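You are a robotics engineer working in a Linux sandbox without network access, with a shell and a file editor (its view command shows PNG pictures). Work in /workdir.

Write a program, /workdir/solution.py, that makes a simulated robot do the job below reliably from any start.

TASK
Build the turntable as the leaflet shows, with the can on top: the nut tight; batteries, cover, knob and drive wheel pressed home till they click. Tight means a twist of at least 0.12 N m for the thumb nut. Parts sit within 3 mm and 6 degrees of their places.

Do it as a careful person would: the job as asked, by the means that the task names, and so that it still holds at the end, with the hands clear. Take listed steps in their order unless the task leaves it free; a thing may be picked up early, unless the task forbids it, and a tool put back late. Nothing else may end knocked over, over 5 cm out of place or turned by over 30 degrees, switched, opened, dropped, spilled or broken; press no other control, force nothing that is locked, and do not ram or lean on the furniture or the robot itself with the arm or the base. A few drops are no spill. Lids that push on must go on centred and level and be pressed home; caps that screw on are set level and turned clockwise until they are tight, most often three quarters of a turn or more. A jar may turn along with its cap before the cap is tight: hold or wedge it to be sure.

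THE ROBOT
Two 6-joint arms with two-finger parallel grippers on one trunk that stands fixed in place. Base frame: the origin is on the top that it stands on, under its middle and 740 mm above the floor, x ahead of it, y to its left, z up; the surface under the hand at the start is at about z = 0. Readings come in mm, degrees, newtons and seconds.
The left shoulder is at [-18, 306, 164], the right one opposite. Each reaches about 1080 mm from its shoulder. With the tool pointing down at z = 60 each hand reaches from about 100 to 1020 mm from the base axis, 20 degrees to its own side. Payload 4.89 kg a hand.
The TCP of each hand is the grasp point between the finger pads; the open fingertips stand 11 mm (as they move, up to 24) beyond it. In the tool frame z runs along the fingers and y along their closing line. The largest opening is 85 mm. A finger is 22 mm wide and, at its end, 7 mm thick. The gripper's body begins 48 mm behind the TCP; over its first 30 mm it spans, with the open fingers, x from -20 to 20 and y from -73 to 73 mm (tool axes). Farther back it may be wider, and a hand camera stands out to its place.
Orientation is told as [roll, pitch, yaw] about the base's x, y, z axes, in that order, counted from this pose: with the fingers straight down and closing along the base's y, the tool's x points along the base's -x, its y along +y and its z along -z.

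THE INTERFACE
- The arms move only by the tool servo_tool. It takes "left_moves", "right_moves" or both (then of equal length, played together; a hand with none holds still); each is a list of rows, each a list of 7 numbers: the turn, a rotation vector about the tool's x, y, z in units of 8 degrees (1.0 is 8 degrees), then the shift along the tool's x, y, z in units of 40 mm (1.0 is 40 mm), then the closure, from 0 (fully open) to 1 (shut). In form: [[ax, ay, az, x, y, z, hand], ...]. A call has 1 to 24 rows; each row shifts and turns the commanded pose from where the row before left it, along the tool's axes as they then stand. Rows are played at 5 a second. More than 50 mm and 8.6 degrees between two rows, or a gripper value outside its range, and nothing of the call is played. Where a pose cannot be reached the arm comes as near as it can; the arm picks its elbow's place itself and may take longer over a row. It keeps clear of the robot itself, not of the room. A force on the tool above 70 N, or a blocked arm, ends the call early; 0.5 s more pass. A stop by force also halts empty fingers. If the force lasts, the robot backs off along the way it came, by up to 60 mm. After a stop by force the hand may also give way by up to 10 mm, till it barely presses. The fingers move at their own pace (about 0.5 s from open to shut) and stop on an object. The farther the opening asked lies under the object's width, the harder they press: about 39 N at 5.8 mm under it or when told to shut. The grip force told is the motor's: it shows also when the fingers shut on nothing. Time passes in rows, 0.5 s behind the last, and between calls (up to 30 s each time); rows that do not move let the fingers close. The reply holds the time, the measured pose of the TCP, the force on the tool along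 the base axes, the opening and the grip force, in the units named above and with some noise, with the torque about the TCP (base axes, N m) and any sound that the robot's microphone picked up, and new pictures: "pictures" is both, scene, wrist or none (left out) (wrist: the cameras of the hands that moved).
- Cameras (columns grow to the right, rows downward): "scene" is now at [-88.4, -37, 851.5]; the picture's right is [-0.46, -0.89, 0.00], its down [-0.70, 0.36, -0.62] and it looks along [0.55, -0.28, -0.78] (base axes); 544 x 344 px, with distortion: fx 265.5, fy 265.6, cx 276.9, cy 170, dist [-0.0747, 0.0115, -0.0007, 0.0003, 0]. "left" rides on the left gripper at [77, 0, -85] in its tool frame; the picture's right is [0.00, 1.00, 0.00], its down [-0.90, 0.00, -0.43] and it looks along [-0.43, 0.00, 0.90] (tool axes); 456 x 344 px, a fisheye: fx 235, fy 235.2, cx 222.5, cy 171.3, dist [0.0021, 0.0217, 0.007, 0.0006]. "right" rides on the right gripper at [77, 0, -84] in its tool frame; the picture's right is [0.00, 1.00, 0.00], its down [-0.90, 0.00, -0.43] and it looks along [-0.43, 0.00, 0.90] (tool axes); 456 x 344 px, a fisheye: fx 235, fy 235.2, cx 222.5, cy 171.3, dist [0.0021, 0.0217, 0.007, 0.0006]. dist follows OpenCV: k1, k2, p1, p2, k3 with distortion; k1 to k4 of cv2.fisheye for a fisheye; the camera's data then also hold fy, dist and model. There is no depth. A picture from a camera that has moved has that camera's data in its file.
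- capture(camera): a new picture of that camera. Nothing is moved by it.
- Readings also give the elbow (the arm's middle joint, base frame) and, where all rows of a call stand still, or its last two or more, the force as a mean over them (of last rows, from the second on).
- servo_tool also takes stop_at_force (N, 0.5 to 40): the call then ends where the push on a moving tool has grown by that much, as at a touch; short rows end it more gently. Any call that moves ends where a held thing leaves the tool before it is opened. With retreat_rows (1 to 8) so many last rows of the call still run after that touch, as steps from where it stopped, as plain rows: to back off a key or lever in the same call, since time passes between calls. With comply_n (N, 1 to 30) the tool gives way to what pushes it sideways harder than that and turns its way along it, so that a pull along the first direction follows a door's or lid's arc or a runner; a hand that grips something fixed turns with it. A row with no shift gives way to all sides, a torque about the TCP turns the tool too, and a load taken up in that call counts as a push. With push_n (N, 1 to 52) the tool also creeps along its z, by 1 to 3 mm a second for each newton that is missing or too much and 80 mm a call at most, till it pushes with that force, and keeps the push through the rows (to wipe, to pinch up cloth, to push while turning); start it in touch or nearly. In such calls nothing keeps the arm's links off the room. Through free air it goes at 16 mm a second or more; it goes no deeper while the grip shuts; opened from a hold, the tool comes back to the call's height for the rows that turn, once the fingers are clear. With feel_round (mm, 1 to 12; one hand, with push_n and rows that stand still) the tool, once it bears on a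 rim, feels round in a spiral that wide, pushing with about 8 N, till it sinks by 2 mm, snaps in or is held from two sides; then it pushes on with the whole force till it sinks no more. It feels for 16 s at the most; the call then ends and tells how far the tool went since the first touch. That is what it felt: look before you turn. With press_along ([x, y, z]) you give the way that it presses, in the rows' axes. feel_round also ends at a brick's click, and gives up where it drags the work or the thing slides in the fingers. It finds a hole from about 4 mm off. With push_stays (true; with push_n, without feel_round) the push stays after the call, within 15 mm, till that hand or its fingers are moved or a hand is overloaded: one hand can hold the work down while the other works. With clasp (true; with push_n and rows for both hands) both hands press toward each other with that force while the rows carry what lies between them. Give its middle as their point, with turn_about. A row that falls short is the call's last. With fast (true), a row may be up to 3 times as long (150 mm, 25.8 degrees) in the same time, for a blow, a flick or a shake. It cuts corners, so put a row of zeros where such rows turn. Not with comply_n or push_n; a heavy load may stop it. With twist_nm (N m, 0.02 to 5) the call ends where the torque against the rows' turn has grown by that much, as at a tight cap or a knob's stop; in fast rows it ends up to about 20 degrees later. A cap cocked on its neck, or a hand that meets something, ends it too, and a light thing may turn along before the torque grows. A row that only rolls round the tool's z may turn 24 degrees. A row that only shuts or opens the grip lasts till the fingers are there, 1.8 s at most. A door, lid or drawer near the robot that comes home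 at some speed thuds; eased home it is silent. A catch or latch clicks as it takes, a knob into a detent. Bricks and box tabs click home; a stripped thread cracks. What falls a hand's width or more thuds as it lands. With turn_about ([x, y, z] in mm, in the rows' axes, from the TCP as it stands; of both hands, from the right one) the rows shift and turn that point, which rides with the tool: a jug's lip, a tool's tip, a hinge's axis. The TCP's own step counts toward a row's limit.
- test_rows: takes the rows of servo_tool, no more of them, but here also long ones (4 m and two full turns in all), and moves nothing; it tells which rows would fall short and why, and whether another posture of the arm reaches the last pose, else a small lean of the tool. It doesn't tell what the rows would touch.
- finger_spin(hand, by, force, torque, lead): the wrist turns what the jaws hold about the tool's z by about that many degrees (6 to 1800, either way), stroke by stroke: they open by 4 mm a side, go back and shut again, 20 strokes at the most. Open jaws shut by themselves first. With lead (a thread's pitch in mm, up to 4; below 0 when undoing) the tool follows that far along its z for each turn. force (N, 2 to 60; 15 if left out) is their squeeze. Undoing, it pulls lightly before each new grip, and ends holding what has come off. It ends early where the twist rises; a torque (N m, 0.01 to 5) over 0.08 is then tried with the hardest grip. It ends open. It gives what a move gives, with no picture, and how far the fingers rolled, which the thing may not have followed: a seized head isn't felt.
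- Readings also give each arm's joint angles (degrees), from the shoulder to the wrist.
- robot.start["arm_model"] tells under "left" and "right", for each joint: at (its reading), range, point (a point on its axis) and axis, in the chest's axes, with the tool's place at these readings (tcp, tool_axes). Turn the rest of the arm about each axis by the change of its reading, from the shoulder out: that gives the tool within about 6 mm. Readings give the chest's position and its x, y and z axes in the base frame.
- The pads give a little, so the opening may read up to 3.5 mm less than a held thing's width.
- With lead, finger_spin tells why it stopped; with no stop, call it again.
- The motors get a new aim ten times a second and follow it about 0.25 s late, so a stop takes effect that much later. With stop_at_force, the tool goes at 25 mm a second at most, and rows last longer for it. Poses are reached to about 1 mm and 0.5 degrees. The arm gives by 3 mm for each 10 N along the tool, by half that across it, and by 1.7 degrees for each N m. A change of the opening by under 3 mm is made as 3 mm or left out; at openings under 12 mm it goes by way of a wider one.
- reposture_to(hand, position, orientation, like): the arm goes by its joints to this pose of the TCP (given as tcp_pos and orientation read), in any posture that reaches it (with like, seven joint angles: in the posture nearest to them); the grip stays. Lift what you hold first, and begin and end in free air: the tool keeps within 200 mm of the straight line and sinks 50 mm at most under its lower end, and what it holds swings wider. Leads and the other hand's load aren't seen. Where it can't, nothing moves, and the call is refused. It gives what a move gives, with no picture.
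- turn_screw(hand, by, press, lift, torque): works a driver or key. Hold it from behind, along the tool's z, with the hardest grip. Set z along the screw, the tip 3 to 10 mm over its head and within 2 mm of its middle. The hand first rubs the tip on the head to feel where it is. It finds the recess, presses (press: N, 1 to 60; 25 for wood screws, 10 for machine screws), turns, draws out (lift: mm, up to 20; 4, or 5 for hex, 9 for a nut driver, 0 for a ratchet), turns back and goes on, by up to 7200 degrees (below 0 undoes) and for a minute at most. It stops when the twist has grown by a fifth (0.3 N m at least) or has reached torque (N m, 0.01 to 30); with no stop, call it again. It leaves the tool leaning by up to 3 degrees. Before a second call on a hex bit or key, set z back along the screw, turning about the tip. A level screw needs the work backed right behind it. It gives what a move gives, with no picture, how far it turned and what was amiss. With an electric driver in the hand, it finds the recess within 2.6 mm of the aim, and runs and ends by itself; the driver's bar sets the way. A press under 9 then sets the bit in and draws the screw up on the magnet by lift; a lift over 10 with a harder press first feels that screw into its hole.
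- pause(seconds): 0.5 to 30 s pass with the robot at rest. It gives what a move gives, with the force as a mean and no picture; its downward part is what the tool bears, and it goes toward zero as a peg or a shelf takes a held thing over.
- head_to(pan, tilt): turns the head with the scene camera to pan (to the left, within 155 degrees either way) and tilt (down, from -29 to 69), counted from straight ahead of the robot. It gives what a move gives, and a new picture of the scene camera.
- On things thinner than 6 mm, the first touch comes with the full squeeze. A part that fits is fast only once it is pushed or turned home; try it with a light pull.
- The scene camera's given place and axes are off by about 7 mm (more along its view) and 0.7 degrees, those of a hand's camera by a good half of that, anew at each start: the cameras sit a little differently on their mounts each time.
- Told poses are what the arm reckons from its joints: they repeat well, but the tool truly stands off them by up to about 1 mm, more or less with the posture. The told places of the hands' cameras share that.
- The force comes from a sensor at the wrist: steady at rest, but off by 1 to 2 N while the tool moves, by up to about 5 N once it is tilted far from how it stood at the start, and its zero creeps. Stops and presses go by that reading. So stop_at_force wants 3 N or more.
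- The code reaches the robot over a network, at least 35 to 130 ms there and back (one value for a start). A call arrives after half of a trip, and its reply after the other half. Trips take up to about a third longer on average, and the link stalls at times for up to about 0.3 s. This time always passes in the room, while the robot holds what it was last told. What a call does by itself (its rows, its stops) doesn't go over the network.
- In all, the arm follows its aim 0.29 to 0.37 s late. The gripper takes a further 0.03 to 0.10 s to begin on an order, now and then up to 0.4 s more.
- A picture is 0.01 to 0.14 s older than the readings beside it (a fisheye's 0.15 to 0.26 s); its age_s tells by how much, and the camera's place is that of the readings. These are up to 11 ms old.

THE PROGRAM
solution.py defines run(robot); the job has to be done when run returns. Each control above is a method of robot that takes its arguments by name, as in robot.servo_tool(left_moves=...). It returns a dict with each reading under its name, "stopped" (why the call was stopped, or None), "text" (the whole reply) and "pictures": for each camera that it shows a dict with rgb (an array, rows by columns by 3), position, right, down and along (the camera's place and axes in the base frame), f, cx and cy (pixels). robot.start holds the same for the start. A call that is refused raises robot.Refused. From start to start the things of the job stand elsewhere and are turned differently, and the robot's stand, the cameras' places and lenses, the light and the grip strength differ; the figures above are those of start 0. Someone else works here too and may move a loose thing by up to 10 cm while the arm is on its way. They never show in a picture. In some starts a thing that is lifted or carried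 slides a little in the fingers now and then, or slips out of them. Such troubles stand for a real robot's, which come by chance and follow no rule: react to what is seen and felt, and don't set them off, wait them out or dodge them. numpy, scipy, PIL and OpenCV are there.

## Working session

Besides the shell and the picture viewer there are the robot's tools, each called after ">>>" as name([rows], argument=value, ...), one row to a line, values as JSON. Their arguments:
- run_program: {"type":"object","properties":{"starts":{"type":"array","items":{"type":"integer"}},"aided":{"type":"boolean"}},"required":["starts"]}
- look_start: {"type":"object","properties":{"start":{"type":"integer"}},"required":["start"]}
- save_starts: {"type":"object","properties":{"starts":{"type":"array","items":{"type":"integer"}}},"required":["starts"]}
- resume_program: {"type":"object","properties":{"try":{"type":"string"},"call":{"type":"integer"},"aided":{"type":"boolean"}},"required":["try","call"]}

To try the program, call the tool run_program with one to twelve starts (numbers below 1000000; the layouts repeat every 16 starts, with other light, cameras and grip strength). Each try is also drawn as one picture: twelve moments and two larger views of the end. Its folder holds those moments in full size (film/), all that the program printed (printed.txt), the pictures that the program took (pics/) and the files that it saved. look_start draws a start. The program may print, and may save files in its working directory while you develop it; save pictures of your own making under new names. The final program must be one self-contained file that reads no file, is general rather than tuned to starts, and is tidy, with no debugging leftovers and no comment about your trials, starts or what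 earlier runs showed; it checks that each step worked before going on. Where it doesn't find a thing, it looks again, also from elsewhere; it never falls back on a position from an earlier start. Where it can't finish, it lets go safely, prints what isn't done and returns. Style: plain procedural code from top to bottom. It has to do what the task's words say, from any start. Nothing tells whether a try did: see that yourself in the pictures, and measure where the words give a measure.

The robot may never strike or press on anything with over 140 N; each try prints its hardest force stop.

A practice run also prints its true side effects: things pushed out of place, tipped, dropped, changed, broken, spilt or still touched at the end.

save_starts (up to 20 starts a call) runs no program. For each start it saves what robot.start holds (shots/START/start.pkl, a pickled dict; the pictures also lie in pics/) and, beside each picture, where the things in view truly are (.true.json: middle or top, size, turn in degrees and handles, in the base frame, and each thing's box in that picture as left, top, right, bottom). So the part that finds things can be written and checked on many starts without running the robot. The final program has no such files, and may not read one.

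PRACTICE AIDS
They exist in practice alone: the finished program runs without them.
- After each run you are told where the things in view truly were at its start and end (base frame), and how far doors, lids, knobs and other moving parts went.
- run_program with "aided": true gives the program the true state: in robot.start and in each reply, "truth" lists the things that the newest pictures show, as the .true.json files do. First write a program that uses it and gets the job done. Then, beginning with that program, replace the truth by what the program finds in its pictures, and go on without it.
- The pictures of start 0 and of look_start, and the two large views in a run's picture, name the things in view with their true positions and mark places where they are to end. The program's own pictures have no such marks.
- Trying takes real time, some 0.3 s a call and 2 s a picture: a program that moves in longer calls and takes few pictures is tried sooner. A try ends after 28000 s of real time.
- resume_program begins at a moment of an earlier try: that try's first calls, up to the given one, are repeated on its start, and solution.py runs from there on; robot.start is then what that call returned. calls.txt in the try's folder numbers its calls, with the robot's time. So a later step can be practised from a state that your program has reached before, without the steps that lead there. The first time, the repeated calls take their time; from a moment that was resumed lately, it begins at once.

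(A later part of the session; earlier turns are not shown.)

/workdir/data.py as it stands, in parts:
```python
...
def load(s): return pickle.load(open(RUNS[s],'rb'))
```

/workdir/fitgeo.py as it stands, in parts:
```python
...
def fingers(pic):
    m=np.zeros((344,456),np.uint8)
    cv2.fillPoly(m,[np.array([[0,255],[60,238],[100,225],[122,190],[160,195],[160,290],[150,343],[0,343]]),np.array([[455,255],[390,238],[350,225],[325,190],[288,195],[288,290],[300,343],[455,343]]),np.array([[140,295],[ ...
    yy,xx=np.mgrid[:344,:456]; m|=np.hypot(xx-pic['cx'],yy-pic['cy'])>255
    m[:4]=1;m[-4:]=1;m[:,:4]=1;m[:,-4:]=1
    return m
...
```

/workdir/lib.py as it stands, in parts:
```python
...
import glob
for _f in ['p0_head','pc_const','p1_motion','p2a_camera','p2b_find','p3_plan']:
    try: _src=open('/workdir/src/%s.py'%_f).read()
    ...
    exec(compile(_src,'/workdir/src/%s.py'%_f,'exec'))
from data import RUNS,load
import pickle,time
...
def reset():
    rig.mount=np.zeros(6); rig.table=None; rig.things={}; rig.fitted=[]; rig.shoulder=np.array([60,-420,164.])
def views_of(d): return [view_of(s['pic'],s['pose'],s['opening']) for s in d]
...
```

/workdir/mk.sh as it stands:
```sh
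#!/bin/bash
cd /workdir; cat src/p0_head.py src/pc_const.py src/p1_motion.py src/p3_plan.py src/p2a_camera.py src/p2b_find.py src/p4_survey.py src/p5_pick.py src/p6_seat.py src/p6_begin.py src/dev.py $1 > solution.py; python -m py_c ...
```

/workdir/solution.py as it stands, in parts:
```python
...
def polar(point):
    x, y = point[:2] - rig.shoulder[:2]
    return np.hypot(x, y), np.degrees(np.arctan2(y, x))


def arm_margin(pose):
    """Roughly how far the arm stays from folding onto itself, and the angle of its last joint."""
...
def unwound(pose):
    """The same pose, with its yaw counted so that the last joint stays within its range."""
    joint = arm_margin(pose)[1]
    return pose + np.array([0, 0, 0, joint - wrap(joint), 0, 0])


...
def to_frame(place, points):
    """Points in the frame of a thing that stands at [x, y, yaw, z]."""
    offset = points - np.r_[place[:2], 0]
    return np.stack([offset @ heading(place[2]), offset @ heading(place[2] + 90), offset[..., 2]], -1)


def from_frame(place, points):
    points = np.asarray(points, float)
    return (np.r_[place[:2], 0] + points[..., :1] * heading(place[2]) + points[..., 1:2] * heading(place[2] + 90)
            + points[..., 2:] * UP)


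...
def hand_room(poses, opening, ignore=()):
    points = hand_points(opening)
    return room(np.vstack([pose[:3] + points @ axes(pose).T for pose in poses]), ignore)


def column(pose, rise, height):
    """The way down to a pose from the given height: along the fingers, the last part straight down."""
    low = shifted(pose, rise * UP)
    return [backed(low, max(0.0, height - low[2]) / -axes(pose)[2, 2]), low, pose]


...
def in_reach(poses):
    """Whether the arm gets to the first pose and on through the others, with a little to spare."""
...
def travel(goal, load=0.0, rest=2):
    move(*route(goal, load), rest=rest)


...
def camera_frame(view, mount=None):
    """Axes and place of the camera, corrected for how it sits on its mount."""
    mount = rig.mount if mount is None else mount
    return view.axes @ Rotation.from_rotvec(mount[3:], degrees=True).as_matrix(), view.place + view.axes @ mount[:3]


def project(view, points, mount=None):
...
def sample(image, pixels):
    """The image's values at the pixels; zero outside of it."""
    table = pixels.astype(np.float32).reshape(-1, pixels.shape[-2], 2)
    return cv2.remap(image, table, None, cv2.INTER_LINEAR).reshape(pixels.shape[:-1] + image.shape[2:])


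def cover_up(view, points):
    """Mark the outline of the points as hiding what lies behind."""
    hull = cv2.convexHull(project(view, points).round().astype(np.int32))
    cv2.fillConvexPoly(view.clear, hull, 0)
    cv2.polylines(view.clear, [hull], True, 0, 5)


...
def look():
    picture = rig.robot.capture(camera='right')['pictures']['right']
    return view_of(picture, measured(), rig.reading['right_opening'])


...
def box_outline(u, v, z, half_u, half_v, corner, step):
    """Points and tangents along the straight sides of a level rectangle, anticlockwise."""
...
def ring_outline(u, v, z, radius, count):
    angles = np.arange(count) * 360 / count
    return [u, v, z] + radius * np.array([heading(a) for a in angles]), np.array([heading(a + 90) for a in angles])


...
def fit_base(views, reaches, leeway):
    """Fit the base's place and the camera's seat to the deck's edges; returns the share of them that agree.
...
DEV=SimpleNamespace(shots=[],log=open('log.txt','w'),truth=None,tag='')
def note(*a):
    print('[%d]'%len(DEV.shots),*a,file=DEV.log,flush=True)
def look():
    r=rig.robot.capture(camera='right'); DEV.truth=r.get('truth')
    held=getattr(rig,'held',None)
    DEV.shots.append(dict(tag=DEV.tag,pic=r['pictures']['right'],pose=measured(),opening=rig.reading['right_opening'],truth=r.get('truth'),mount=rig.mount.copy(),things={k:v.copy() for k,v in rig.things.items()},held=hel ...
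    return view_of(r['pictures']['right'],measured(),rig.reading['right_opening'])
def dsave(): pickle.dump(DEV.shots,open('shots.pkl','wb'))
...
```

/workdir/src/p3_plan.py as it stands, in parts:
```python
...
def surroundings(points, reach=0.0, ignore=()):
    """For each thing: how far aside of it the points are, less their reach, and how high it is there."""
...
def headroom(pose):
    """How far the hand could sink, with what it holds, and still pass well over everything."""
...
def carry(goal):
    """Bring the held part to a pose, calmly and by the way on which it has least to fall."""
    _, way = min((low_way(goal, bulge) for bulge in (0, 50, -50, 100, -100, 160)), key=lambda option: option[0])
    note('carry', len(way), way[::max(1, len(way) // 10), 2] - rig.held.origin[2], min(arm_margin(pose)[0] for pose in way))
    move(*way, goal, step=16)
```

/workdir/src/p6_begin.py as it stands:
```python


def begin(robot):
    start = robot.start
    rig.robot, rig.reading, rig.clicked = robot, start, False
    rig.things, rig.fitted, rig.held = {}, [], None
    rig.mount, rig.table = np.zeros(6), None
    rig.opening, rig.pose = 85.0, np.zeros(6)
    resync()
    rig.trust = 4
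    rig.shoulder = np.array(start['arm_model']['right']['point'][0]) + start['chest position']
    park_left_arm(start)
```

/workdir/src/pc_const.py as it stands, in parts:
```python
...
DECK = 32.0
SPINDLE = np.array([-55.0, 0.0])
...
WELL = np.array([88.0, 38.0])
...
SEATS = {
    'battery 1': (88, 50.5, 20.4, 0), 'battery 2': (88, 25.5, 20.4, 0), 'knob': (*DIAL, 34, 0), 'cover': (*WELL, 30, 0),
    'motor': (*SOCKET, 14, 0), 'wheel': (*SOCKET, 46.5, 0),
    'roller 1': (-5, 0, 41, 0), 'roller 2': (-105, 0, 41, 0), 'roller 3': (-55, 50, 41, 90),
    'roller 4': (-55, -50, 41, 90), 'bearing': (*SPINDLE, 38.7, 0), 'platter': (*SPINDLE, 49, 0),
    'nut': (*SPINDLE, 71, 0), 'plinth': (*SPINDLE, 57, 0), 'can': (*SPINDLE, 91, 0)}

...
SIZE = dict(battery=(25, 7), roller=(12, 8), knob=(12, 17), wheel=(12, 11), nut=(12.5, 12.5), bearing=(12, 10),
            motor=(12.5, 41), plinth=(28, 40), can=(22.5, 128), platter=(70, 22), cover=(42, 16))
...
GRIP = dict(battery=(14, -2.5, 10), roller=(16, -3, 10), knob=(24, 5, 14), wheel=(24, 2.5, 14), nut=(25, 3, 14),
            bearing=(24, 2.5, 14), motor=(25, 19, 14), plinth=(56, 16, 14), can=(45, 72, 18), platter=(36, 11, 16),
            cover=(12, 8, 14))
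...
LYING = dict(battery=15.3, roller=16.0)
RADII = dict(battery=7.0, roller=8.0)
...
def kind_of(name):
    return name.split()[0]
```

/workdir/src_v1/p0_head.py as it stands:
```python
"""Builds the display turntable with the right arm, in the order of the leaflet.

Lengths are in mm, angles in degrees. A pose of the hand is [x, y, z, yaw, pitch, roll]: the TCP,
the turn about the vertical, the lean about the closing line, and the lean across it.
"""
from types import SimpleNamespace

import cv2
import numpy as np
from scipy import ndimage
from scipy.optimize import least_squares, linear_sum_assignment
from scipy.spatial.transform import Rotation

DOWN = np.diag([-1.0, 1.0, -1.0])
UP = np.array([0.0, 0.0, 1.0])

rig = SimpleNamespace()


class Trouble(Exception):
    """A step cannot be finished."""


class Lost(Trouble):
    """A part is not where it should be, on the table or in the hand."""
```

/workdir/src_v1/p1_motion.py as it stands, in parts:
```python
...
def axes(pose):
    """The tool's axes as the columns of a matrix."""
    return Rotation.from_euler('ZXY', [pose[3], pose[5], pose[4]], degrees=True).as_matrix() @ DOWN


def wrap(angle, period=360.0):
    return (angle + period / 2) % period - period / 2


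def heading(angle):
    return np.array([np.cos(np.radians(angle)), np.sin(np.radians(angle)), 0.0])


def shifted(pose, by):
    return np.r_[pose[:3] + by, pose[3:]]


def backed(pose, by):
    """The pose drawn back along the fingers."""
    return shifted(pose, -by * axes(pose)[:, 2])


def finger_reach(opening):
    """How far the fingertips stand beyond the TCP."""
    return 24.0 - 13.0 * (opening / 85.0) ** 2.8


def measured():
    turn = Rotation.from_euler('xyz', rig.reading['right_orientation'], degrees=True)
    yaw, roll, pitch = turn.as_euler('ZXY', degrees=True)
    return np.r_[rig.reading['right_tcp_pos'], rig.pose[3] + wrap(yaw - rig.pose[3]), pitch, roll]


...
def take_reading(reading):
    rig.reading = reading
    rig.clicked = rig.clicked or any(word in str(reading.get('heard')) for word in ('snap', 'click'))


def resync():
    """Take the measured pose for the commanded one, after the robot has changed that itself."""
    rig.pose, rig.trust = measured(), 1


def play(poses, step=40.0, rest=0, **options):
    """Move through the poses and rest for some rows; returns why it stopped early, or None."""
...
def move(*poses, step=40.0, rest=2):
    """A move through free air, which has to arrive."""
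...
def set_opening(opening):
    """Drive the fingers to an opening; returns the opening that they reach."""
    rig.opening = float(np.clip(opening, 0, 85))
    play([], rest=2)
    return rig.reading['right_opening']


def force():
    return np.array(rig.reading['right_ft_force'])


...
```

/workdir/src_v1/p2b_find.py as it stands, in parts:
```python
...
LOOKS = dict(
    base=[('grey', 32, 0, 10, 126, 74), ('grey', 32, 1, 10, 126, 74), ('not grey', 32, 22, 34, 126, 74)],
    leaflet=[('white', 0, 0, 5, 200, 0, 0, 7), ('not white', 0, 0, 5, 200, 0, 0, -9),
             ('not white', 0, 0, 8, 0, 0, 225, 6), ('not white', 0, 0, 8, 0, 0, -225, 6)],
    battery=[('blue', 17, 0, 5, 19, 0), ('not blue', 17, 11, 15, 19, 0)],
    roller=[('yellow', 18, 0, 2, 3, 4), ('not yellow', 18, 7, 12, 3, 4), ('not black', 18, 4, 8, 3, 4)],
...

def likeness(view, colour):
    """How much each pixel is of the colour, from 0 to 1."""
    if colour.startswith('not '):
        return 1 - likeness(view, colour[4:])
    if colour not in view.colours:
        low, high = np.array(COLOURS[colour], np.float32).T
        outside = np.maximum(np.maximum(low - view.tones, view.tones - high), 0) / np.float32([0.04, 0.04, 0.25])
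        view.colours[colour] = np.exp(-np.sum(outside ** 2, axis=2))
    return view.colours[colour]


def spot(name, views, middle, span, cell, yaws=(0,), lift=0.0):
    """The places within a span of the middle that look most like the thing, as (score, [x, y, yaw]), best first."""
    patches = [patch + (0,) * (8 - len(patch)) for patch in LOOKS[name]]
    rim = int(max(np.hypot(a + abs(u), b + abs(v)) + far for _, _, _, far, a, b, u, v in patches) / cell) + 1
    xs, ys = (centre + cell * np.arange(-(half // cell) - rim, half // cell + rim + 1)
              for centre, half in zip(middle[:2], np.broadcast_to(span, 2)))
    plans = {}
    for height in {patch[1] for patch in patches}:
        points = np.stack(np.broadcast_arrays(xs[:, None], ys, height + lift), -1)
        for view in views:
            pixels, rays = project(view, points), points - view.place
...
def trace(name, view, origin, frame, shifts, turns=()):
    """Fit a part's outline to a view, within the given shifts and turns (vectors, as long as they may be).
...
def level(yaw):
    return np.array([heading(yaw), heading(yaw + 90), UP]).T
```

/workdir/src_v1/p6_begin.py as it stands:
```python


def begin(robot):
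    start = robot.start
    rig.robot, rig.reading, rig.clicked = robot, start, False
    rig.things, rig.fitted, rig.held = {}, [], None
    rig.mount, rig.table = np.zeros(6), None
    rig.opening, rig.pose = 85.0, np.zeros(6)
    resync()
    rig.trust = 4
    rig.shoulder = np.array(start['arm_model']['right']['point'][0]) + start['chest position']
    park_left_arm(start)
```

```bash
cd /workdir && python - <<'E'
s=open('src/p1_motion.py').read()
s=s.replace('''            resync()
            raise Lost(f'the {rig.held.name} slipped out')
''','''            name, rig.held = rig.held.name, None
            resync()
            raise Trouble(f'the {name} slipped out')
''')
open('src/p1_motion.py','w').write(s)
s=open('src/p0_head.py').read()
s=s[:s.index('\n\nclass Lost')]
open('src/p0_head.py','w').write(s)
s=open('src/p2b_find.py').read()
s=s.replace("def spot(name, views, middle,","def spot(looks, views, middle,").replace("for patch in LOOKS[name]]","for patch in looks]").replace("that look most like the thing,","that have the looks,")
open('src/p2b_find.py','w').write(s)
s=open('src/pc_const.py').read()
s=s.replace("'nut': (*SPINDLE, 71, 0)","'nut': (*SPINDLE, 72, 0)").replace("'can': (*SPINDLE, 91, 0)","'can': (*SPINDLE, 90, 0)")
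open('src/pc_const.py','w').write(s)
E
cat > src/p4_survey.py <<'E'


# ---------------------------------------------------------------- surveying the table

LOOKOUTS = np.array([(200, -790, 300, 0, 20, 0), (430, -770, 300, 0, 20, 0), (400, -500, 300, 0, 10, 0),
                     (450, -220, 300, 0, 15, 0), (290, -220, 260, 0, 20, 0)], float)
OTHER_LOOKOUTS = LOOKOUTS[::-1] + (-50, 60, 0, 0, -10, 0)
WORK_AREA = (350, -520), (370, 480)


def view_from(pose):
    """A view from the pose, or from the nearest one that is clear."""
    pose = unwound(np.array(pose, float))
    while arm_margin(pose)[0] < 15 or headroom(pose) < 10:
        pose = unwound(shifted(pose, 5 * (UP if headroom(pose) < 10 else heading(polar(pose)[1]))))
    travel(pose)
    return look()


def origin_of(place):
    return np.r_[place[:2], place[3]]


def seat_of(name):
    """Where the part belongs, as [x, y, yaw, z]."""
    u, v, z, yaw = SEATS[name]
    base = rig.things['base']
    return np.r_[from_frame(base, [u, v, z])[:2], base[2] + yaw, z]


def bulk(name, origin):
    """Points round a part, for masking it in a view."""
    radius, height = SIZE[kind_of(name)]
    foot = -height if kind_of(name) in LYING else 0
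    return origin + np.vstack([ring_outline(0, 0, z, radius + 1, 16)[0] for z in (foot, height)])


def vacant(name, place):
    """Whether no other known thing stands at the place."""
    for other, there in rig.things.items():
        u, v, _ = to_frame(there, origin_of(place))
        if other == 'leaflet':
            taken = abs(u) < 260 and v > -10
        elif other == 'base':
            taken = abs(u) < 140 and abs(v) < 88 and place[3] < DECK - 8
        else:
            radius, height = SIZE[kind_of(other)]
            taken = other != name and np.hypot(u, v) < min(radius, 15) + 6 and place[3] < there[3] + height + 4
        if taken:
            return False
    return True


def yaws_of(name):
    return range(-180, 0, 15) if kind_of(name) in ('battery', 'roller', 'cover') else (0,)


def places_of(name, views, middle, span, cell, z):
    """The vacant places at a height that look like the part, as (score, [x, y, yaw, z]), best first."""
    kind = kind_of(name)
    cell *= 2 if SIZE[kind][0] > 26 else 1
    peaks = spot(LOOKS[kind], views, middle, span, cell, yaws_of(name), z - LYING.get(kind, 0))
    return [(score, np.r_[place, z]) for score, place in peaks[:30] if score > 0.2 and vacant(name, np.r_[place, z])]


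def find_parts(names, views):
    """Enter those of the parts that show in the views, each at its likeliest vacant place."""
    for name in sorted(names, key=lambda name: list(LOOKS).index(kind_of(name))):
        for _, place in places_of(name, views, *WORK_AREA, 2, LYING.get(kind_of(name), 0))[:1]:
            rig.things[name] = place


def find_base(views):
    """Find the base roughly; which way round it stands shows by its well, or is known."""
    peaks = spot(LOOKS['base'], views, *WORK_AREA, 4, range(-180, 0, 5))
    if not peaks or peaks[0][0] < 0.3:
        return False
    ways = peaks[0][1], peaks[0][1] + [0, 0, 180]
    view = min(views, key=lambda view: np.hypot(*(view.place[:2] - ways[0][:2])))
    well = box_outline(*WELL, DECK, 15, 18, 0, 3)[0]
    if 'base' in rig.things:
        rig.things['base'] = min(ways, key=lambda way: abs(wrap(way[2] - rig.things['base'][2])))
    else:
        rig.things['base'] = min(ways, key=lambda way: sample(likeness(view, 'grey'), project(view, from_frame(way, well))).mean())
    fit_base([view], (8, 5, 3), np.r_[8, 8, 3, np.zeros(6)])
    return True


def base_in_place(view):
    """Fit the base afresh; returns whether it still stands about where it did."""
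    view = SimpleNamespace(**{**vars(view), 'clear': view.clear.copy()})
    for name in rig.fitted:
        if kind_of(name) != 'battery':
            cover_up(view, bulk(name, origin_of(seat_of(name))))
    if rig.held:
        cover_up(view, bulk(rig.held.name, held_origin()))
    known = rig.things['base']
    share = fit_base([view], (5, 3, 2), np.r_[1, 1, 0.3, np.zeros(6)])
    note('base', round(share, 2), 10 * (rig.things['base'] - known))
    if share < 0.45:
        rig.things['base'] = known
    for name in rig.fitted:
        rig.things[name] = seat_of(name)
    return share >= 0.45


def follow_base():
    """Find the base again from high above; returns the view that showed it."""
    for u, v, z in ((0, 60, 310), (-40, 20, 340), (40, 40, 340)):
        base = rig.things['base']
        view = view_from(np.r_[from_frame(base, [u, v, z]), base[2] + 90, 15, 0])
        if base_in_place(view) or find_base([view]) and base_in_place(view):
            return view
    raise Trouble('the base was not found again')


def find_leaflet(views):
    peaks = spot(LOOKS['leaflet'], views, *WORK_AREA, 4, range(-130, -49, 3))
    if peaks and peaks[0][0] > 0.4:
        rig.things['leaflet'] = peaks[0][1]


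def calibrate():
    """Learn how the camera sits on the hand, from views of the base from all sides; returns whether that worked."""
    base = rig.things['base']
    views = [view_from(np.r_[from_frame(base, [u, v, z]), base[2] + yaw, pitch, 0]) for u, v, z, yaw, pitch in (
        (60, 0, 130, 0, 0), (40, -20, 130, -90, 0), (40, 20, 130, 180, 0), (50, 70, 130, 90, 25),
        (20, 30, 170, 90, 0), (0, 60, 290, 90, 15))]
    share = fit_base(views, (12, 8, 5, 3, 2, 2), np.array([8, 8, 3, 4, 4, 6, 0.5, 0.5, 0.5]))
    note('calibrate', round(share, 2), rig.things['base'])
    if share < 0.4:
        rig.mount = np.zeros(6)
    return share >= 0.4


def survey():
    """Find base, leaflet and parts, and learn from the base how the camera sits on the hand."""
    move(shifted(rig.pose, (310 - rig.pose[2]) * UP), rest=0)
    for lookouts in (LOOKOUTS, LOOKOUTS[::-1], OTHER_LOOKOUTS, LOOKOUTS):
        rig.things = {}
        rig.views = [view_from(pose) for pose in lookouts]
        if find_base(rig.views):
            find_leaflet(rig.views)
            find_parts(['can', 'plinth'], rig.views)
            if calibrate():
                find_leaflet(rig.views)
                find_parts(SEATS, rig.views)
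                note('survey', rig.things)
                return
    raise Trouble('the base was not made out')


def survey_again(lookouts):
    """Look over the table afresh; the parts that are not where they were count as strays."""
    rig.views = [follow_base()] + [view_from(pose) for pose in lookouts]
    find_leaflet(rig.views)
    loose = [name for name in SEATS if name not in rig.fitted]
    for name in loose:
        if name in rig.things and not places_of(name, rig.views, rig.things[name], 6, 2, rig.things[name][3]):
            del rig.things[name]
    missing = [name for name in loose if name not in rig.things]
    find_parts(missing, rig.views)
    rig.strays.update(missing)
    note('survey again', missing, {name: rig.things.get(name) for name in missing})


def stray_places(name, views, middle, span):
    """Where the part may have come to lie, on the table, the deck or the platter, the likeliest first."""
    kind, found = kind_of(name), []
    for floor in (0, DECK, SEATS['plinth'][2]):
        for score, place in places_of(name, views, middle, span, 2, floor + RADII.get(kind, 0)):
            u, v, _ = to_frame(rig.things['base'], origin_of(place))
            on_platter = 'platter' in rig.fitted and np.hypot(u - SPINDLE[0], v) < 70
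            if floor == (SEATS['plinth'][2] if on_platter else DECK if abs(u) < 140 and abs(v) < 88 else 0):
                found.append((score, place))
    return [place for _, place in sorted(found, key=lambda peak: -peak[0])]


def outlined(name, view, place):
    """The place at which the part's outline fits a view best, near the given one and at its height."""
    kind = kind_of(name)
    turns = [15 * UP] if len(yaws_of(name)) > 1 else []
    fits = [trace(kind, view, origin_of(place), level(place[2] + turn), [[9, 0, 0], [0, 9, 0]], turns)
            for turn in (range(0, 180, 30) if kind == 'roller' else (0,))]
    _, origin, frame = max(fits, key=lambda fit: fit[0])
    return np.r_[origin[:2], np.degrees(np.arctan2(frame[1, 0], frame[0, 0])), place[3]]


def examine(name, place):
    """Look at a place from two sides, and enter the part at its true height; returns whether it is there."""
    views = [view_from(np.r_[place[:2], place[3] + SIZE[kind_of(name)][1] + 80, polar(place)[1] + side, 0, 0])
             for side in (-90, 90)]
    places = stray_places(name, views, place, 40)
    if not places:
        return False
    ends = [outlined(name, view, places[0]) for view in views]
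    slopes = [(origin_of(end) - camera_frame(view)[1]) / (end[3] - camera_frame(view)[1][2]) for end, view in zip(ends, views)]
    apart = (slopes[0] - slopes[1])[:2]
    rise = (ends[1] - ends[0])[:2] @ apart / (apart @ apart)
    place = ends[0] + np.r_[rise * slopes[0][:2], 0, rise]
    place[2] = wrap(place[2] + 90, 180) - 90
    note('examine', name, places[0], place)
    if abs(rise) < 1.5:
        place[3] = places[0][3]
    rig.things[name] = place
    return -3 < rise < 16


def search(name):
    """Find a part that is not where the survey saw it."""
    for lookouts in (LOOKOUTS, OTHER_LOOKOUTS):
        rig.things.pop(name, None)
        survey_again(lookouts)
        for place in stray_places(name, rig.views, *WORK_AREA)[:3]:
            if examine(name, place):
                rig.strays.remove(name)
                return
    rig.things.pop(name, None)
    raise Trouble(f'the {name} was not found')
E
cat > src/p5_pick.py <<'E'


# ---------------------------------------------------------------- taking a part

PITCHES = (0, 5, -5, 10, -10, 15, -15, 20, -20, 25, -25, 30, -30)


def grip_pose(name, place, yaw, pitch, roll):
    """The hand's pose that holds the part at a place."""
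    width, tips, _ = GRIP[kind_of(name)]
    pose = unwound(np.r_[origin_of(place), yaw, pitch, roll])
    if kind_of(name) in LYING:
        return backed(shifted(pose, 0.1 * abs(pitch) * UP), finger_reach(width) + tips)
    return backed(shifted(pose, (tips + 3 + 0.15 * abs(pitch)) * UP), finger_reach(width) - 3)


def poses_at(name, place, pitch, turns):
    """The clear and reachable poses for holding the part at a place, the handiest first, with their costs."""
    kind = kind_of(name)
    found = []
    for turn in turns:
        for roll in (0, -5, 5, -10, 10, -15, 15) if kind in LYING else (0,):
            pose = unwound(grip_pose(name, place, place[2] + turn, pitch, roll))
            margin, joint = arm_margin(pose)
            if margin > 3 and abs(joint) < 160:
                opening = GRIP[kind][0] + GRIP[kind][2]
                ignore = [name] + (['base', *rig.fitted] if abs(place - seat_of(name)).max() < 1 else [])
                clearance = hand_room([backed(pose, back) for back in (0, 20, 45, 80)], opening, ignore)
                if clearance > 1:
                    cost = abs(roll) + abs(joint) / 60 + max(0, 20 - margin) / 5 + max(0, 20 - clearance) / 2
                    found.append((cost, pose))
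    return sorted(found, key=lambda option: option[0])


def plan_grip(name, goal, pitches):
    """Poses for taking the part and for setting it at the goal, with the same lean, so that it stays level."""
    turns = dict(battery=[[0], [180]], cover=[[0], [180]], roller=[[0, 180]]).get(kind_of(name), [range(0, 360, 15)])
    options = []
    for pitch in pitches:
        for some in turns:
            takes, sets = (poses_at(name, place, pitch, some) for place in (rig.things[name], goal))
            options += [(1.5 * abs(pitch) + a + b, first, last) for a, first in takes[:3] for b, last in sets[:3]]
        if len(options) > 20:
            break
    for _, first, last in sorted(options, key=lambda option: option[0])[:25]:
        if in_reach(column(first, 0, 130)) and in_reach(column(last, 20, 150)):
            note('plan', name, first, last)
            return first, last
    return None


def sight(name, view):
    """Find the part exactly in a close view."""
    known = rig.things[name]
    places = [place for score, place in places_of(name, [view], known, 24, 1.5, known[3]) if score > 0.25]
    if not places:
        raise Trouble(f'the {name} is not where it was')
    place = outlined(name, view, places[0])
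    place[2] = known[2] + wrap(place[2] - known[2], 180)
    note('sight', name, place - known)
    if np.hypot(*(place - known)[:2]) > 12:
        raise Trouble(f'the {name} has been moved')
    rig.things[name] = place
    return place


def offset_error():
    """By how much the arm stands off its commanded place, sideways."""
    return (measured() - rig.pose)[:3] * [1, 1, 0]


def held_origin():
    here = measured()
    return here[:3] + axes(here) @ rig.held.origin


def take(name, pose):
    """Take the part up with the hand turned about as in the pose."""
    kind = kind_of(name)
    width, tips, spare = GRIP[kind]
    clear = SIZE[kind][1] - tips + 10
    rig.opening = width + spare
    for go, back in ((travel, clear + 50), (move, clear)):
        go(backed(pose, back))
        before = rig.things[name]
        place = sight(name, look())
        pose = grip_pose(name, place, pose[3] + place[2] - before[2], *pose[4:])
    move(backed(pose, clear - 7), rest=1)
    if play([shifted(pose, -offset_error())], step=3, rest=2, stop_at_force=12):
        note('blocked', rig.reading['stopped'], measured() - pose)
        raise Trouble(f'the fingers met something on the way down to the {name}')
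    reached = set_opening(width - 7)
    note('grip', name, reached, rig.reading['right_gripper_force'], measured() - pose, force())
    if abs(reached - width) > 2.5:
        set_opening(width + spare)
        raise Trouble(f'the {name} was missed')
    here = measured()
    tool = axes(here)
    origin = origin_of(place)
    sideways = tool[:, 1] * [1, 1, 0] / np.hypot(*tool[:2, 1])
    origin = origin - sideways * ((origin - here[:3]) @ tool[:, 1]) / (sideways @ tool[:, 1])
    frame = level(place[2] + wrap(here[3] - place[2], 180))
    rig.held = SimpleNamespace(name=name, origin=(origin - here[:3]) @ tool, frame=tool.T @ frame)
    del rig.things[name]
    move(shifted(rig.pose, 20 * UP), step=12, rest=1)
E
cat > src/p6_seat.py <<'E'


# ---------------------------------------------------------------- seating a part

# Heights above the seat: where the part is still clear of everything, and at most where it comes to rest unpressed.
DROP = dict(battery=(22, 10.5), knob=(17, 4), cover=(10, 2.2), motor=(23, 14), wheel=(14, 4), roller=(15, 3),
            bearing=(47, 35), platter=(36, 3), nut=(13, 7), plinth=(32, 3), can=(13, 3))
CLICKING = ('battery', 'knob', 'cover', 'wheel')


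def over(place, pose, height):
    """The hand's pose, turned as given, that brings the held part to a height above a place."""
    pose = np.r_[0, 0, 0, pose[3:]]
    return shifted(pose, origin_of(place) + height * UP - axes(pose) @ rig.held.origin)


def check_grip(view):
    """Allow for how far the part has slid in the fingers."""
    tool = axes(view.pose)
    score, origin, _ = trace(kind_of(rig.held.name), view, held_origin(), tool @ rig.held.frame, [6 * UP])
    note('slide', round(score, 2), origin - held_origin())
    if abs(origin - held_origin())[2] > 1.2:
        rig.held.origin = (origin - view.pose[:3]) @ tool


def sink(floor, unloaded):
    """Step down, giving way sideways, till the held part bears firmly; returns its height above the floor."""
    for _ in range(50):
        push = force() - unloaded
        height = held_origin()[2] - floor
        if push[2] > 5:
            note('  sunk', to_frame(rig.things['base'], held_origin()) - SEATS[rig.held.name][:3], push)
            return height
        if height < -5:
            break
        play([shifted(rig.pose, push * [0.15, 0.15, 0] - 1.0 * UP)], rest=2)
    raise Trouble(f'the {rig.held.name} found nothing to rest on')


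def lower(pose):
    """Bring the held part down into its seat, feeling round for the way in where it meets a rim."""
    name = rig.held.name
    free, rest = DROP[kind_of(name)]
    turn = pose[3] - rig.things['base'][2]
    for _ in range(3):
        carry(over(seat_of(name), np.r_[pose[:3], rig.things['base'][2] + turn, pose[4:]], free + 12))
        view = look()
        check_grip(view)
        if base_in_place(view):
            break
        follow_base()
    seat, pose = seat_of(name), np.r_[pose[:3], rig.things['base'][2] + turn, pose[4:]]
    move(over(seat, pose, free), step=10)
    unloaded = force()
    for aside in [0 * UP] + [radius * heading(angle + 45 * radius) for radius in (1, 2) for angle in range(0, 360, 60)]:
        goal = shifted(over(seat, pose, min(rest, 11) + 1), aside - offset_error())
        play([np.r_[goal[:2], rig.pose[2] - 1, goal[3:]], goal], step=1.8, rest=2, stop_at_force=5)
        if sink(seat[3], unloaded) < rest:
            return
        move(shifted(measured(), 2.5 * UP), rest=1)
    raise Trouble(f'the {name} does not go into its seat')


def let_go():
    """Ease the push, open just enough and draw the hand up clear of the part."""
    kind = kind_of(rig.held.name)
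    rig.held = None
    play([shifted(rig.pose, max(0.0, measured()[2] - rig.pose[2] - 0.4) * UP)])
    set_opening(GRIP[kind][0] + (4 if kind == 'battery' else 8))
    move(shifted(rig.pose, (SIZE[kind][1] - GRIP[kind][1] + 25) * UP), step=15)


def touch_top(name):
    """Set the fingertips on the part in its seat; returns the hand's height at which the part is home."""
    kind = kind_of(name)
    set_opening(12 if kind == 'bearing' else 0)
    top = origin_of(seat_of(name)) + SIZE[kind][1] * UP
    for share in (0, 0.5, 1):
        home = np.r_[top, rig.pose[3], share * rig.pose[4:]]
        tool = axes(home)
        home = shifted(home, -tool @ [np.clip(-170 * tool[2, 0], -9, 9), 0, finger_reach(0)])
        if arm_margin(home)[0] > 5:
            break
    move(shifted(home, (DROP[kind][1] + 6) * UP))
    play([shifted(home, -3 * UP - offset_error())], step=1.8, stop_at_force=4)
    note('top', name, round(measured()[2] - home[2], 1))
    return home[2]


def press(name):
    """Press the part home with the fingertips: till it clicks, or else till it goes no deeper."""
    kind = kind_of(name)
    home, done = touch_top(name), False
    height, push = measured()[2] - home, 0.0
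    while not done and push < 54 and -3 < height < DROP[kind][1] + 2.5 and rig.pose[2] > home - 30:
        play([shifted(rig.pose, -2 * UP)], rest=1)
        height, push = measured()[2] - home, force()[2]
        done = abs(height) < 1.5 and push > (45 if kind == 'bearing' else 10) and (rig.clicked or kind not in CLICKING)
    note('pressed', name, round(height, 1), push, rig.clicked)
    move(shifted(measured(), -offset_error() + (DROP[kind][1] + 30) * UP))
    return done


def screw_on():
    """Turn the nut down till it is tight, and let go of it."""
    rolled, tight = 0.0, False
    while not tight and rolled < 2700:
        take_reading(rig.robot.finger_spin(hand='right', by=min(1440, 2760 - rolled), force=20, torque=0.2, lead=1.0))
        resync()
        note([line for line in rig.reading['text'].split('\n') if not line.startswith(('left', 'right_', 'chest', 'head'))], held_origin(), list(rig.reading))
        rolled += max(100.0, abs(rig.reading['fingers rolled']))
        tight = 'rose to the torque' in str(rig.reading['stopped'])
    rig.opening = rig.reading['right_opening']
    return tight


def in_seat(name):
    """Whether the part shows in its seat, seen from above it."""
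    kind = kind_of(name)
    set_opening(50)
    view = look()
    base_in_place(view)
    seat = seat_of(name)
    colours = [patch for patch in LOOKS[kind] if not patch[0].startswith(('not', 'table'))]
    peaks = spot(colours, [view], seat, 0, 1.5, seat[2:3], seat[3] - LYING.get(kind, 0))
    error = outlined(name, view, seat) - seat
    note('in seat', name, [round(float(score), 2) for score, _ in peaks], error[:2], wrap(error[2], 180))
    return bool(peaks) and peaks[0][0] > 0.4 and np.hypot(*error[:2]) < (6 if kind == 'battery' else 2.5)


def bare_place(name):
    """A bare spot of the table near the hand, at a handy distance from the arm and well away from all things."""
    places = []
    for score, place in spot([('table', 0, 0, SIZE[kind_of(name)][0] + 35)], rig.views, *WORK_AREA, 8):
        place = np.r_[place[:2], -90, RADII.get(kind_of(name), 0)]
        space = min(aside.min() for aside, _ in surroundings(origin_of(place)[None], SIZE[kind_of(name)][0], [name]))
        if score > 0.8 and space > 25 and 300 < polar(place)[0] < 600:
            places.append((np.hypot(*(place - rig.pose[:4])[:2]) - 8 * min(space, 90), place))
    if not places:
        raise Trouble('there is no bare spot on the table')
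    return min(places, key=lambda option: option[0])[1]


def put_down():
    """Set the held part on a bare spot of the table."""
    name = rig.held.name
    place = bare_place(name)
    poses = poses_at(name, place, rig.pose[4], [0, 180] if len(yaws_of(name)) > 1 else range(0, 360, 15))
    pose = min([pose for _, pose in poses] or [rig.pose], key=lambda pose: abs(pose[3] - rig.pose[3]) + 10 * abs(pose[5]))
    carry(over(place, pose, 12))
    unloaded = force()
    play([over(place, pose, 1)], step=1.8, rest=2, stop_at_force=5)
    sink(place[3], unloaded)
    let_go()
    rig.things[name] = place


def place_part(name):
    """Take the part to its seat and let go of it there."""
    if name in rig.strays or name not in rig.things:
        search(name)
    pitches = (0,) if name == 'nut' else PITCHES
    poses = plan_grip(name, seat_of(name), pitches)
    if not poses:
        poses = plan_grip(name, bare_place(name), PITCHES)
        if poses:
            take(name, poses[0])
            put_down()
            poses = plan_grip(name, seat_of(name), pitches)
    if not poses:
        raise Trouble(f'no way was found to reach the {name} and its seat')
    take(name, poses[0])
    rig.clicked = False
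    lower(poses[1])
    tight = name != 'nut' or screw_on()
    let_go()
    rig.things[name] = seat_of(name)
    rig.fitted.append(name)
    return tight


def free_hand():
    """Lift the hand out of where it is, and set down what it holds."""
    resync()
    if rig.held:
        move(shifted(rig.pose, max(5.0, -headroom(rig.pose)) * UP), step=8)
        put_down()
    else:
        move(backed(rig.pose, max(20.0, 10 - headroom(rig.pose))), step=15)
        set_opening(85)


def fit(name):
    """Fit one part, and check it; where a step fails, look again and begin anew."""
    for attempt in range(5):
        try:
            if attempt:
                free_hand()
            done = place_part(name)
            if kind_of(name) in (*CLICKING, 'motor', 'bearing'):
                done = press(name) or in_seat(name) and press(name)
            if name == 'nut':
                home = touch_top(name)
                done = done and abs(measured()[2] - home) < 2
                move(shifted(rig.pose, 35 * UP))
            if in_seat(name) and done:
                return
            raise Trouble(f'the {name} is not home')
        except (Trouble, rig.robot.Refused) as trouble:
            print(f'Trouble: {trouble}.')
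            note('TROUBLE', trouble, rig.pose)
            rig.strays.add(name)
            if name in rig.fitted:
                rig.fitted.remove(name)
    raise Trouble(f'the {name} could not be fitted')
E
python - <<'E'
s=open('/workdir/src/p6_begin.py').read()
s=s.replace("rig.things, rig.fitted, rig.held = {}, [], None","rig.things, rig.fitted, rig.strays, rig.held = {}, [], set(), None")
open('/workdir/src/p6_begin.py','w').write(s)
s=open('/workdir/src/p2b_find.py').read()
a=s.index("    battery=[('blue'"); b=s.index("\n\ndef likeness")
s=s[:a]+'''    platter=[('white', 8, 30, 67), ('not white', 8, 75, 85)],
    cover=[('white', 4, 0, 3, 25, 29), ('not white', 4, 9, 15, 25, 29)],
    can=[('cream', 128, 0, 20), ('not cream', 128, 28, 36), ('brown', 50, 0, 15)],
    plinth=[('purple', 38, 0, 26), ('not purple', 38, 36, 44)],
    battery=[('blue', 17, 0, 5, 19, 0), ('not blue', 17, 11, 15, 19, 0)],
    knob=[('red', 17, 0, 10), ('not red', 17, 18, 24)],
    wheel=[('yellow', 11, 0, 4.5), ('black', 11, 8.5, 11.5), ('not black', 11, 18, 24)],
    nut=[('yellow', 12, 0, 7), ('yellow', 12, 8, 11.5), ('not yellow', 12, 17, 23)],
    motor=[('bronze', 31, 0, 3), ('steel', 30, 7, 11.5), ('table', 30, 17, 24)],
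    roller=[('yellow', 18, 0, 2, 3, 4), ('not yellow', 18, 7, 12, 3, 4), ('not black', 18, 4, 8, 3, 4)],
    bearing=[('not rose', 10, 0, 2.5), ('not bronze', 10, 0, 3.5), ('rose', 10, 6, 10), ('not rose', 10, 16, 22),
             ('not red', 10, 0, 4)])
'''+s[b:]
open('/workdir/src/p2b_find.py','w').write(s)
E
cat > exp/r1.py <<'E'
def run(robot):
    begin(robot)
    try:
        survey()
        for name in SEATS:
            DEV.tag=name
            fit(name)
        move(shifted(rig.pose,60*UP))
        print('done')
    except Trouble as e: print('FAILED',e,rig.pose); note('FAILED',e)
    finally: dsave()
E
./mk.sh exp/r1.py; python -m pyflakes solution.py 2>/dev/null | head; grep -n "fingers rolled\|strokes" -r runs/018*/printed.txt | head -3
```

```text
(no output)
```

```bash
cd /workdir && python - <<'E'
s=open('src/p4_survey.py').read()
s=s.replace('''            radius, height = SIZE[kind_of(other)]
            taken = other != name and np.hypot(u, v) < min(radius, 15) + 6 and place[3] < there[3] + height + 4
''','''            radius = 18 if other == 'platter' and other in rig.fitted else SIZE[kind_of(other)][0]
            taken = other != name and np.hypot(u, v) < radius + 6
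''')
s=s.replace('''    for name in sorted(names, key=lambda name: list(LOOKS).index(kind_of(name))):
        for _, place in places_of(name, views, *WORK_AREA, 2, LYING.get(kind_of(name), 0))[:1]:
            rig.things[name] = place
''','''    for kind in LOOKS:
        alike = [name for name in names if kind_of(name) == kind]
        for _, place in places_of(alike[0], views, *WORK_AREA, 2, LYING.get(kind, 0)) if alike else []:
            if alike and vacant(alike[0], place):
                rig.things[alike.pop(0)] = place
''')
open('src/p4_survey.py','w').write(s)
s=open('src/p6_seat.py').read()
s=s.replace("rig.reading['fingers rolled']","rig.reading.get('fingers rolled', 1000)")
open('src/p6_seat.py','w').write(s)
s=open('lib.py').read()
s=s.replace("'p3_plan']","'p3_plan','p4_survey','p5_pick','p6_seat']").replace("from data import","def note(*a): print(*a)\nfrom data import").replace("rig.fitted=[];","rig.fitted=[]; rig.held=None; rig.strays=set();")
open('lib.py','w').write(s)
E
./mk.sh exp/r1.py
cat > t12.py <<'E'
from lib import *
reset()
d=pickle.load(open('runs/018_start3/shots.pkl','rb'))
rig.mount=d[20]['mount']
V=views_of(d[:5])
t=time.time(); print(find_base(V),rig.things,time.time()-t)
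find_leaflet(V); find_parts(['can','plinth'],V); print(time.time()-t)
find_parts(SEATS,V); print(time.time()-t)
for k,v in rig.things.items(): print(k,v)
rig.views=V
print(bare_place('nut') if setattr(rig,'pose',np.array([300,-700,100,0,0,0.])) is None else 0, time.time()-t)
class R:
    def test_rows(self,**k): return dict(text='every row is in reach')
rig.robot=R(); rig.opening=40
def move(*a,**k): pass
for name in SEATS:
    t=time.time(); a,b=plan_grip(name,seat_of(name),PITCHES); t1=time.time()-t
    rig.held=SimpleNamespace(name=name,origin=(origin_of(rig.things[name])-a[:3])@axes(a)); del rig.things[name]
    rig.pose=shifted(a,20*UP); rig.opening=GRIP[kind_of(name)][0]-7
    carry(over(seat_of(name),b,DROP[kind_of(name)][0]+12)); print(round(t1,1),round(time.time()-t,1))
    rig.held=None; rig.things[name]=seat_of(name); rig.fitted.append(name)
E
python t12.py
```

```text
True {'base': array([ 339.29, -469.56,  -75.48])} 1.5915629863739014
3.930124044418335
8.280728101730347
base [ 339.29 -469.56  -75.48]
leaflet [ 546. -564.  -79.]
can [ 462. -784.    0.    0.]
plinth [ 478. -704.    0.    0.]
platter [ 578. -232.    0.    0.]
cover [ 370. -824.  -75.    0.]
battery 1 [ 258.  -152.   -90.    15.3]
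battery 2 [ 256.  -240.   -90.    15.3]
knob [ 288. -762.    0.    0.]
wheel [ 214. -746.    0.    0.]
nut [ 408. -690.    0.    0.]
motor [ 202. -580.    0.    0.]
roller 1 [ 322. -130. -105.   16.]
roller 2 [ 322. -174. -105.   16.]
roller 3 [ 320. -262. -105.   16.]
roller 4 [ 320. -218. -105.   16.]
bearing [ 200. -702.    0.    0.]
[ 334. -704.  -90.    0.] 8.311928987503052
plan battery 1 [ 258.   -152.     36.72  -90.      0.      0.  ] [ 410.25 -542.08   41.82  -75.48    0.      0.  ]
carry 35 [35.3  41.   41.   41.   27.   27.   27.   27.   32.99 49.   49.   49.  ] 90.86331381700475Traceback (most recent call last):
  File "/workdir/t12.py", line 20, in <module>
    carry(over(seat_of(name),b,DROP[kind_of(name)][0]+12)); print(round(t1,1),round(time.time()-t,1))
    ~~~~~^^^^^^^^^^^^^^^^^^^^^^^^^^^^^^^^^^^^^^^^^^^^^^^^^
  File "/workdir/src/p3_plan.py", line 156, in carry
    move(*way, goal, step=16)
    ~~~~^^^^^^^^^^^^^^^^^^^^^
  File "/workdir/src/p1_motion.py", line 95, in move
    stopped = play(poses, step, rest)
  File "/workdir/src/p1_motion.py", line 76, in play
    take_reading(rig.robot.servo_tool(right_moves=rows_through(part), **options))
                 ^^^^^^^^^^^^^^^^^^^^
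AttributeError: 'R' object has no attribute 'servo_tool'
```

```bash
cd /workdir && sed -i 's/^def move(\*a,\*\*k): pass/import lib; lib.move=lambda *a,**k: None/' t12.py && python t12.py | tail -46 | cut -c1-170
```

```text
[ 334. -704.  -90.    0.] 6.9097206592559814
plan battery 1 [ 258.   -152.     36.72  -90.      0.      0.  ] [ 410.25 -542.08   41.82  -75.48    0.      0.  ]
carry 35 [35.3  41.   41.   41.   27.   27.   27.   27.   32.99 49.   49.   49.  ] 90.86331381700475
0.1 0.3
plan battery 2 [ 256.   -240.     36.72  -90.      0.      0.  ] [ 386.04 -548.35   41.82  -75.48    0.      0.  ]
carry 33 [35.3  41.   41.   49.   32.86 27.   27.   27.   49.   49.   49.  ] 32.90808671449636
0.1 0.3
plan knob [ 288.   -762.     28.62  -75.      0.      0.  ] [ 314.89 -566.79   62.62  -60.48    0.      0.  ]
carry 16 [20.   20.   20.   20.   20.   20.   20.   27.67 42.   42.   42.   42.   54.   54.   54.   63.  ] 79.72511968829147
0.2 0.3
plan cover [ 370.   -824.     31.95  -75.      0.      0.  ] [ 398.15 -545.22   61.95  -75.48    0.      0.  ]
carry 25 [26.05 26.05 26.05 22.5  22.5  42.   42.   42.   42.   42.   42.   42.   52.  ] 124.43178946358972
0.1 0.2
plan motor [ 202.9  -581.55   43.25  -60.      5.      0.  ] [ 396.47 -461.53   57.25  -30.48    5.      0.  ]
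carry 21 [20.01 20.01 32.5  42.01 42.01 42.01 42.01 55.01 55.01 55.01 55.01] 6.583609387502108
0.2 0.4
plan wheel [ 214.   -746.     26.12  -90.      0.      0.  ] [ 394.93 -460.62   72.62  -30.48    0.      0.  ]
carry 33 [20.   20.   20.   21.9  39.73 42.   42.   42.   46.73 55.   65.  ] 26.43798034370201
0.3 0.6
plan roller 1 [ 322.   -130.     36.88   75.      0.      0.  ] [ 338.04 -464.72   61.88  -75.48    0.      0.  ]
carry 29 [36.  37.1 37.1 28.  28.  28.  28.  28.  45.1 50.  63.  63.  70.6 70.6 68. ] 68.28846856584724
0.2 0.5
plan roller 2 [ 322.   -174.     36.88   75.      0.      0.  ] [ 312.96 -367.92   61.88  -75.48    0.      0.  ]
carry 20 [42. 42. 42. 42. 42. 42. 50. 63. 63. 63.] 51.23003438893883
0.2 0.4
plan roller 3 [ 320.   -262.     36.88   75.      0.      0.  ] [ 373.9  -403.78   61.88   14.52    0.      0.  ]
carry 13 [36.  28.  39.1 50.  50.  50.  63.  63.  63.  63.  63.  63.  68. ] 61.09726206794301
0.2 0.4
plan roller 4 [ 320.   -218.     36.88   75.      0.      0.  ] [ 277.55 -430.62   61.8    14.52    0.      5.  ]
carry 21 [36.   28.   29.36 49.99 58.53 62.98 62.98 62.97 62.96 62.94 67.92] 25.173732656192414
0.2 0.4
plan bearing [ 200.   -702.     26.12  -90.      0.      0.  ] [ 325.5  -416.32   64.82  -30.48    0.      0.  ]
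carry 28 [20.   20.   20.   20.   33.73 42.   42.   42.   42.   52.73 56.73 75.89 90.   90.  ] 21.591855234706756
0.2 0.6
plan platter [ 578.   -232.     33.83    0.      0.      0.  ] [ 325.5  -416.32   82.83  -30.48    0.      0.  ]
carry 32 [147.1  210.09 190.64 136.29  89.32  90.    90.    90.    90.    90.    93.  ] 54.07795554995121
0.3 0.6
plan nut [ 408.   -690.     26.58  -30.      0.      0.  ] [ 325.5  -416.32   98.58  -30.48    0.      0.  ]
carry 26 [20.   24.01 53.25 56.   56.   56.   78.25 81.   81.   81.   87.25 90.   90.  ] 55.03676595700492
0.3 0.6
plan plinth [ 478.   -704.     35.96  -60.      0.      0.  ] [ 325.5  -416.32   92.96  -30.48    0.      0.  ]
carry 29 [ 20.   20.   42.   56.   56.   56.   56.   81.   81.   81.   94.5  94.5  94.5  94.5 101. ] 62.25502325472641
0.3 0.5
plan can [ 462.   -784.     93.81  -60.      0.      0.  ] [ 325.5  -416.32  183.81  -30.48    0.      0.  ]
carry 34 [ 20.    20.    20.    42.    56.    56.    57.97  81.    97.47 107.   107.   115.  ] 101.80548902196202
0.3 0.6
```

```bash
cd /workdir && sed -i 's/for bulge in (0, 50, -50, 100, -100, 160))/for bulge in range(-200, 151, 50))/' src/p3_plan.py && python t12.py | grep -A1 "plan platter" | cut -c1-170; ./mk.sh exp/r1.py
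```

```text
plan platter [ 578.   -232.     33.83    0.      0.      0.  ] [ 325.5  -416.32   82.83  -30.48    0.      0.  ]
carry 32 [147.1  210.09 190.64 136.29  89.32  90.    90.    90.    90.    90.    93.  ] 54.07795554995121
```

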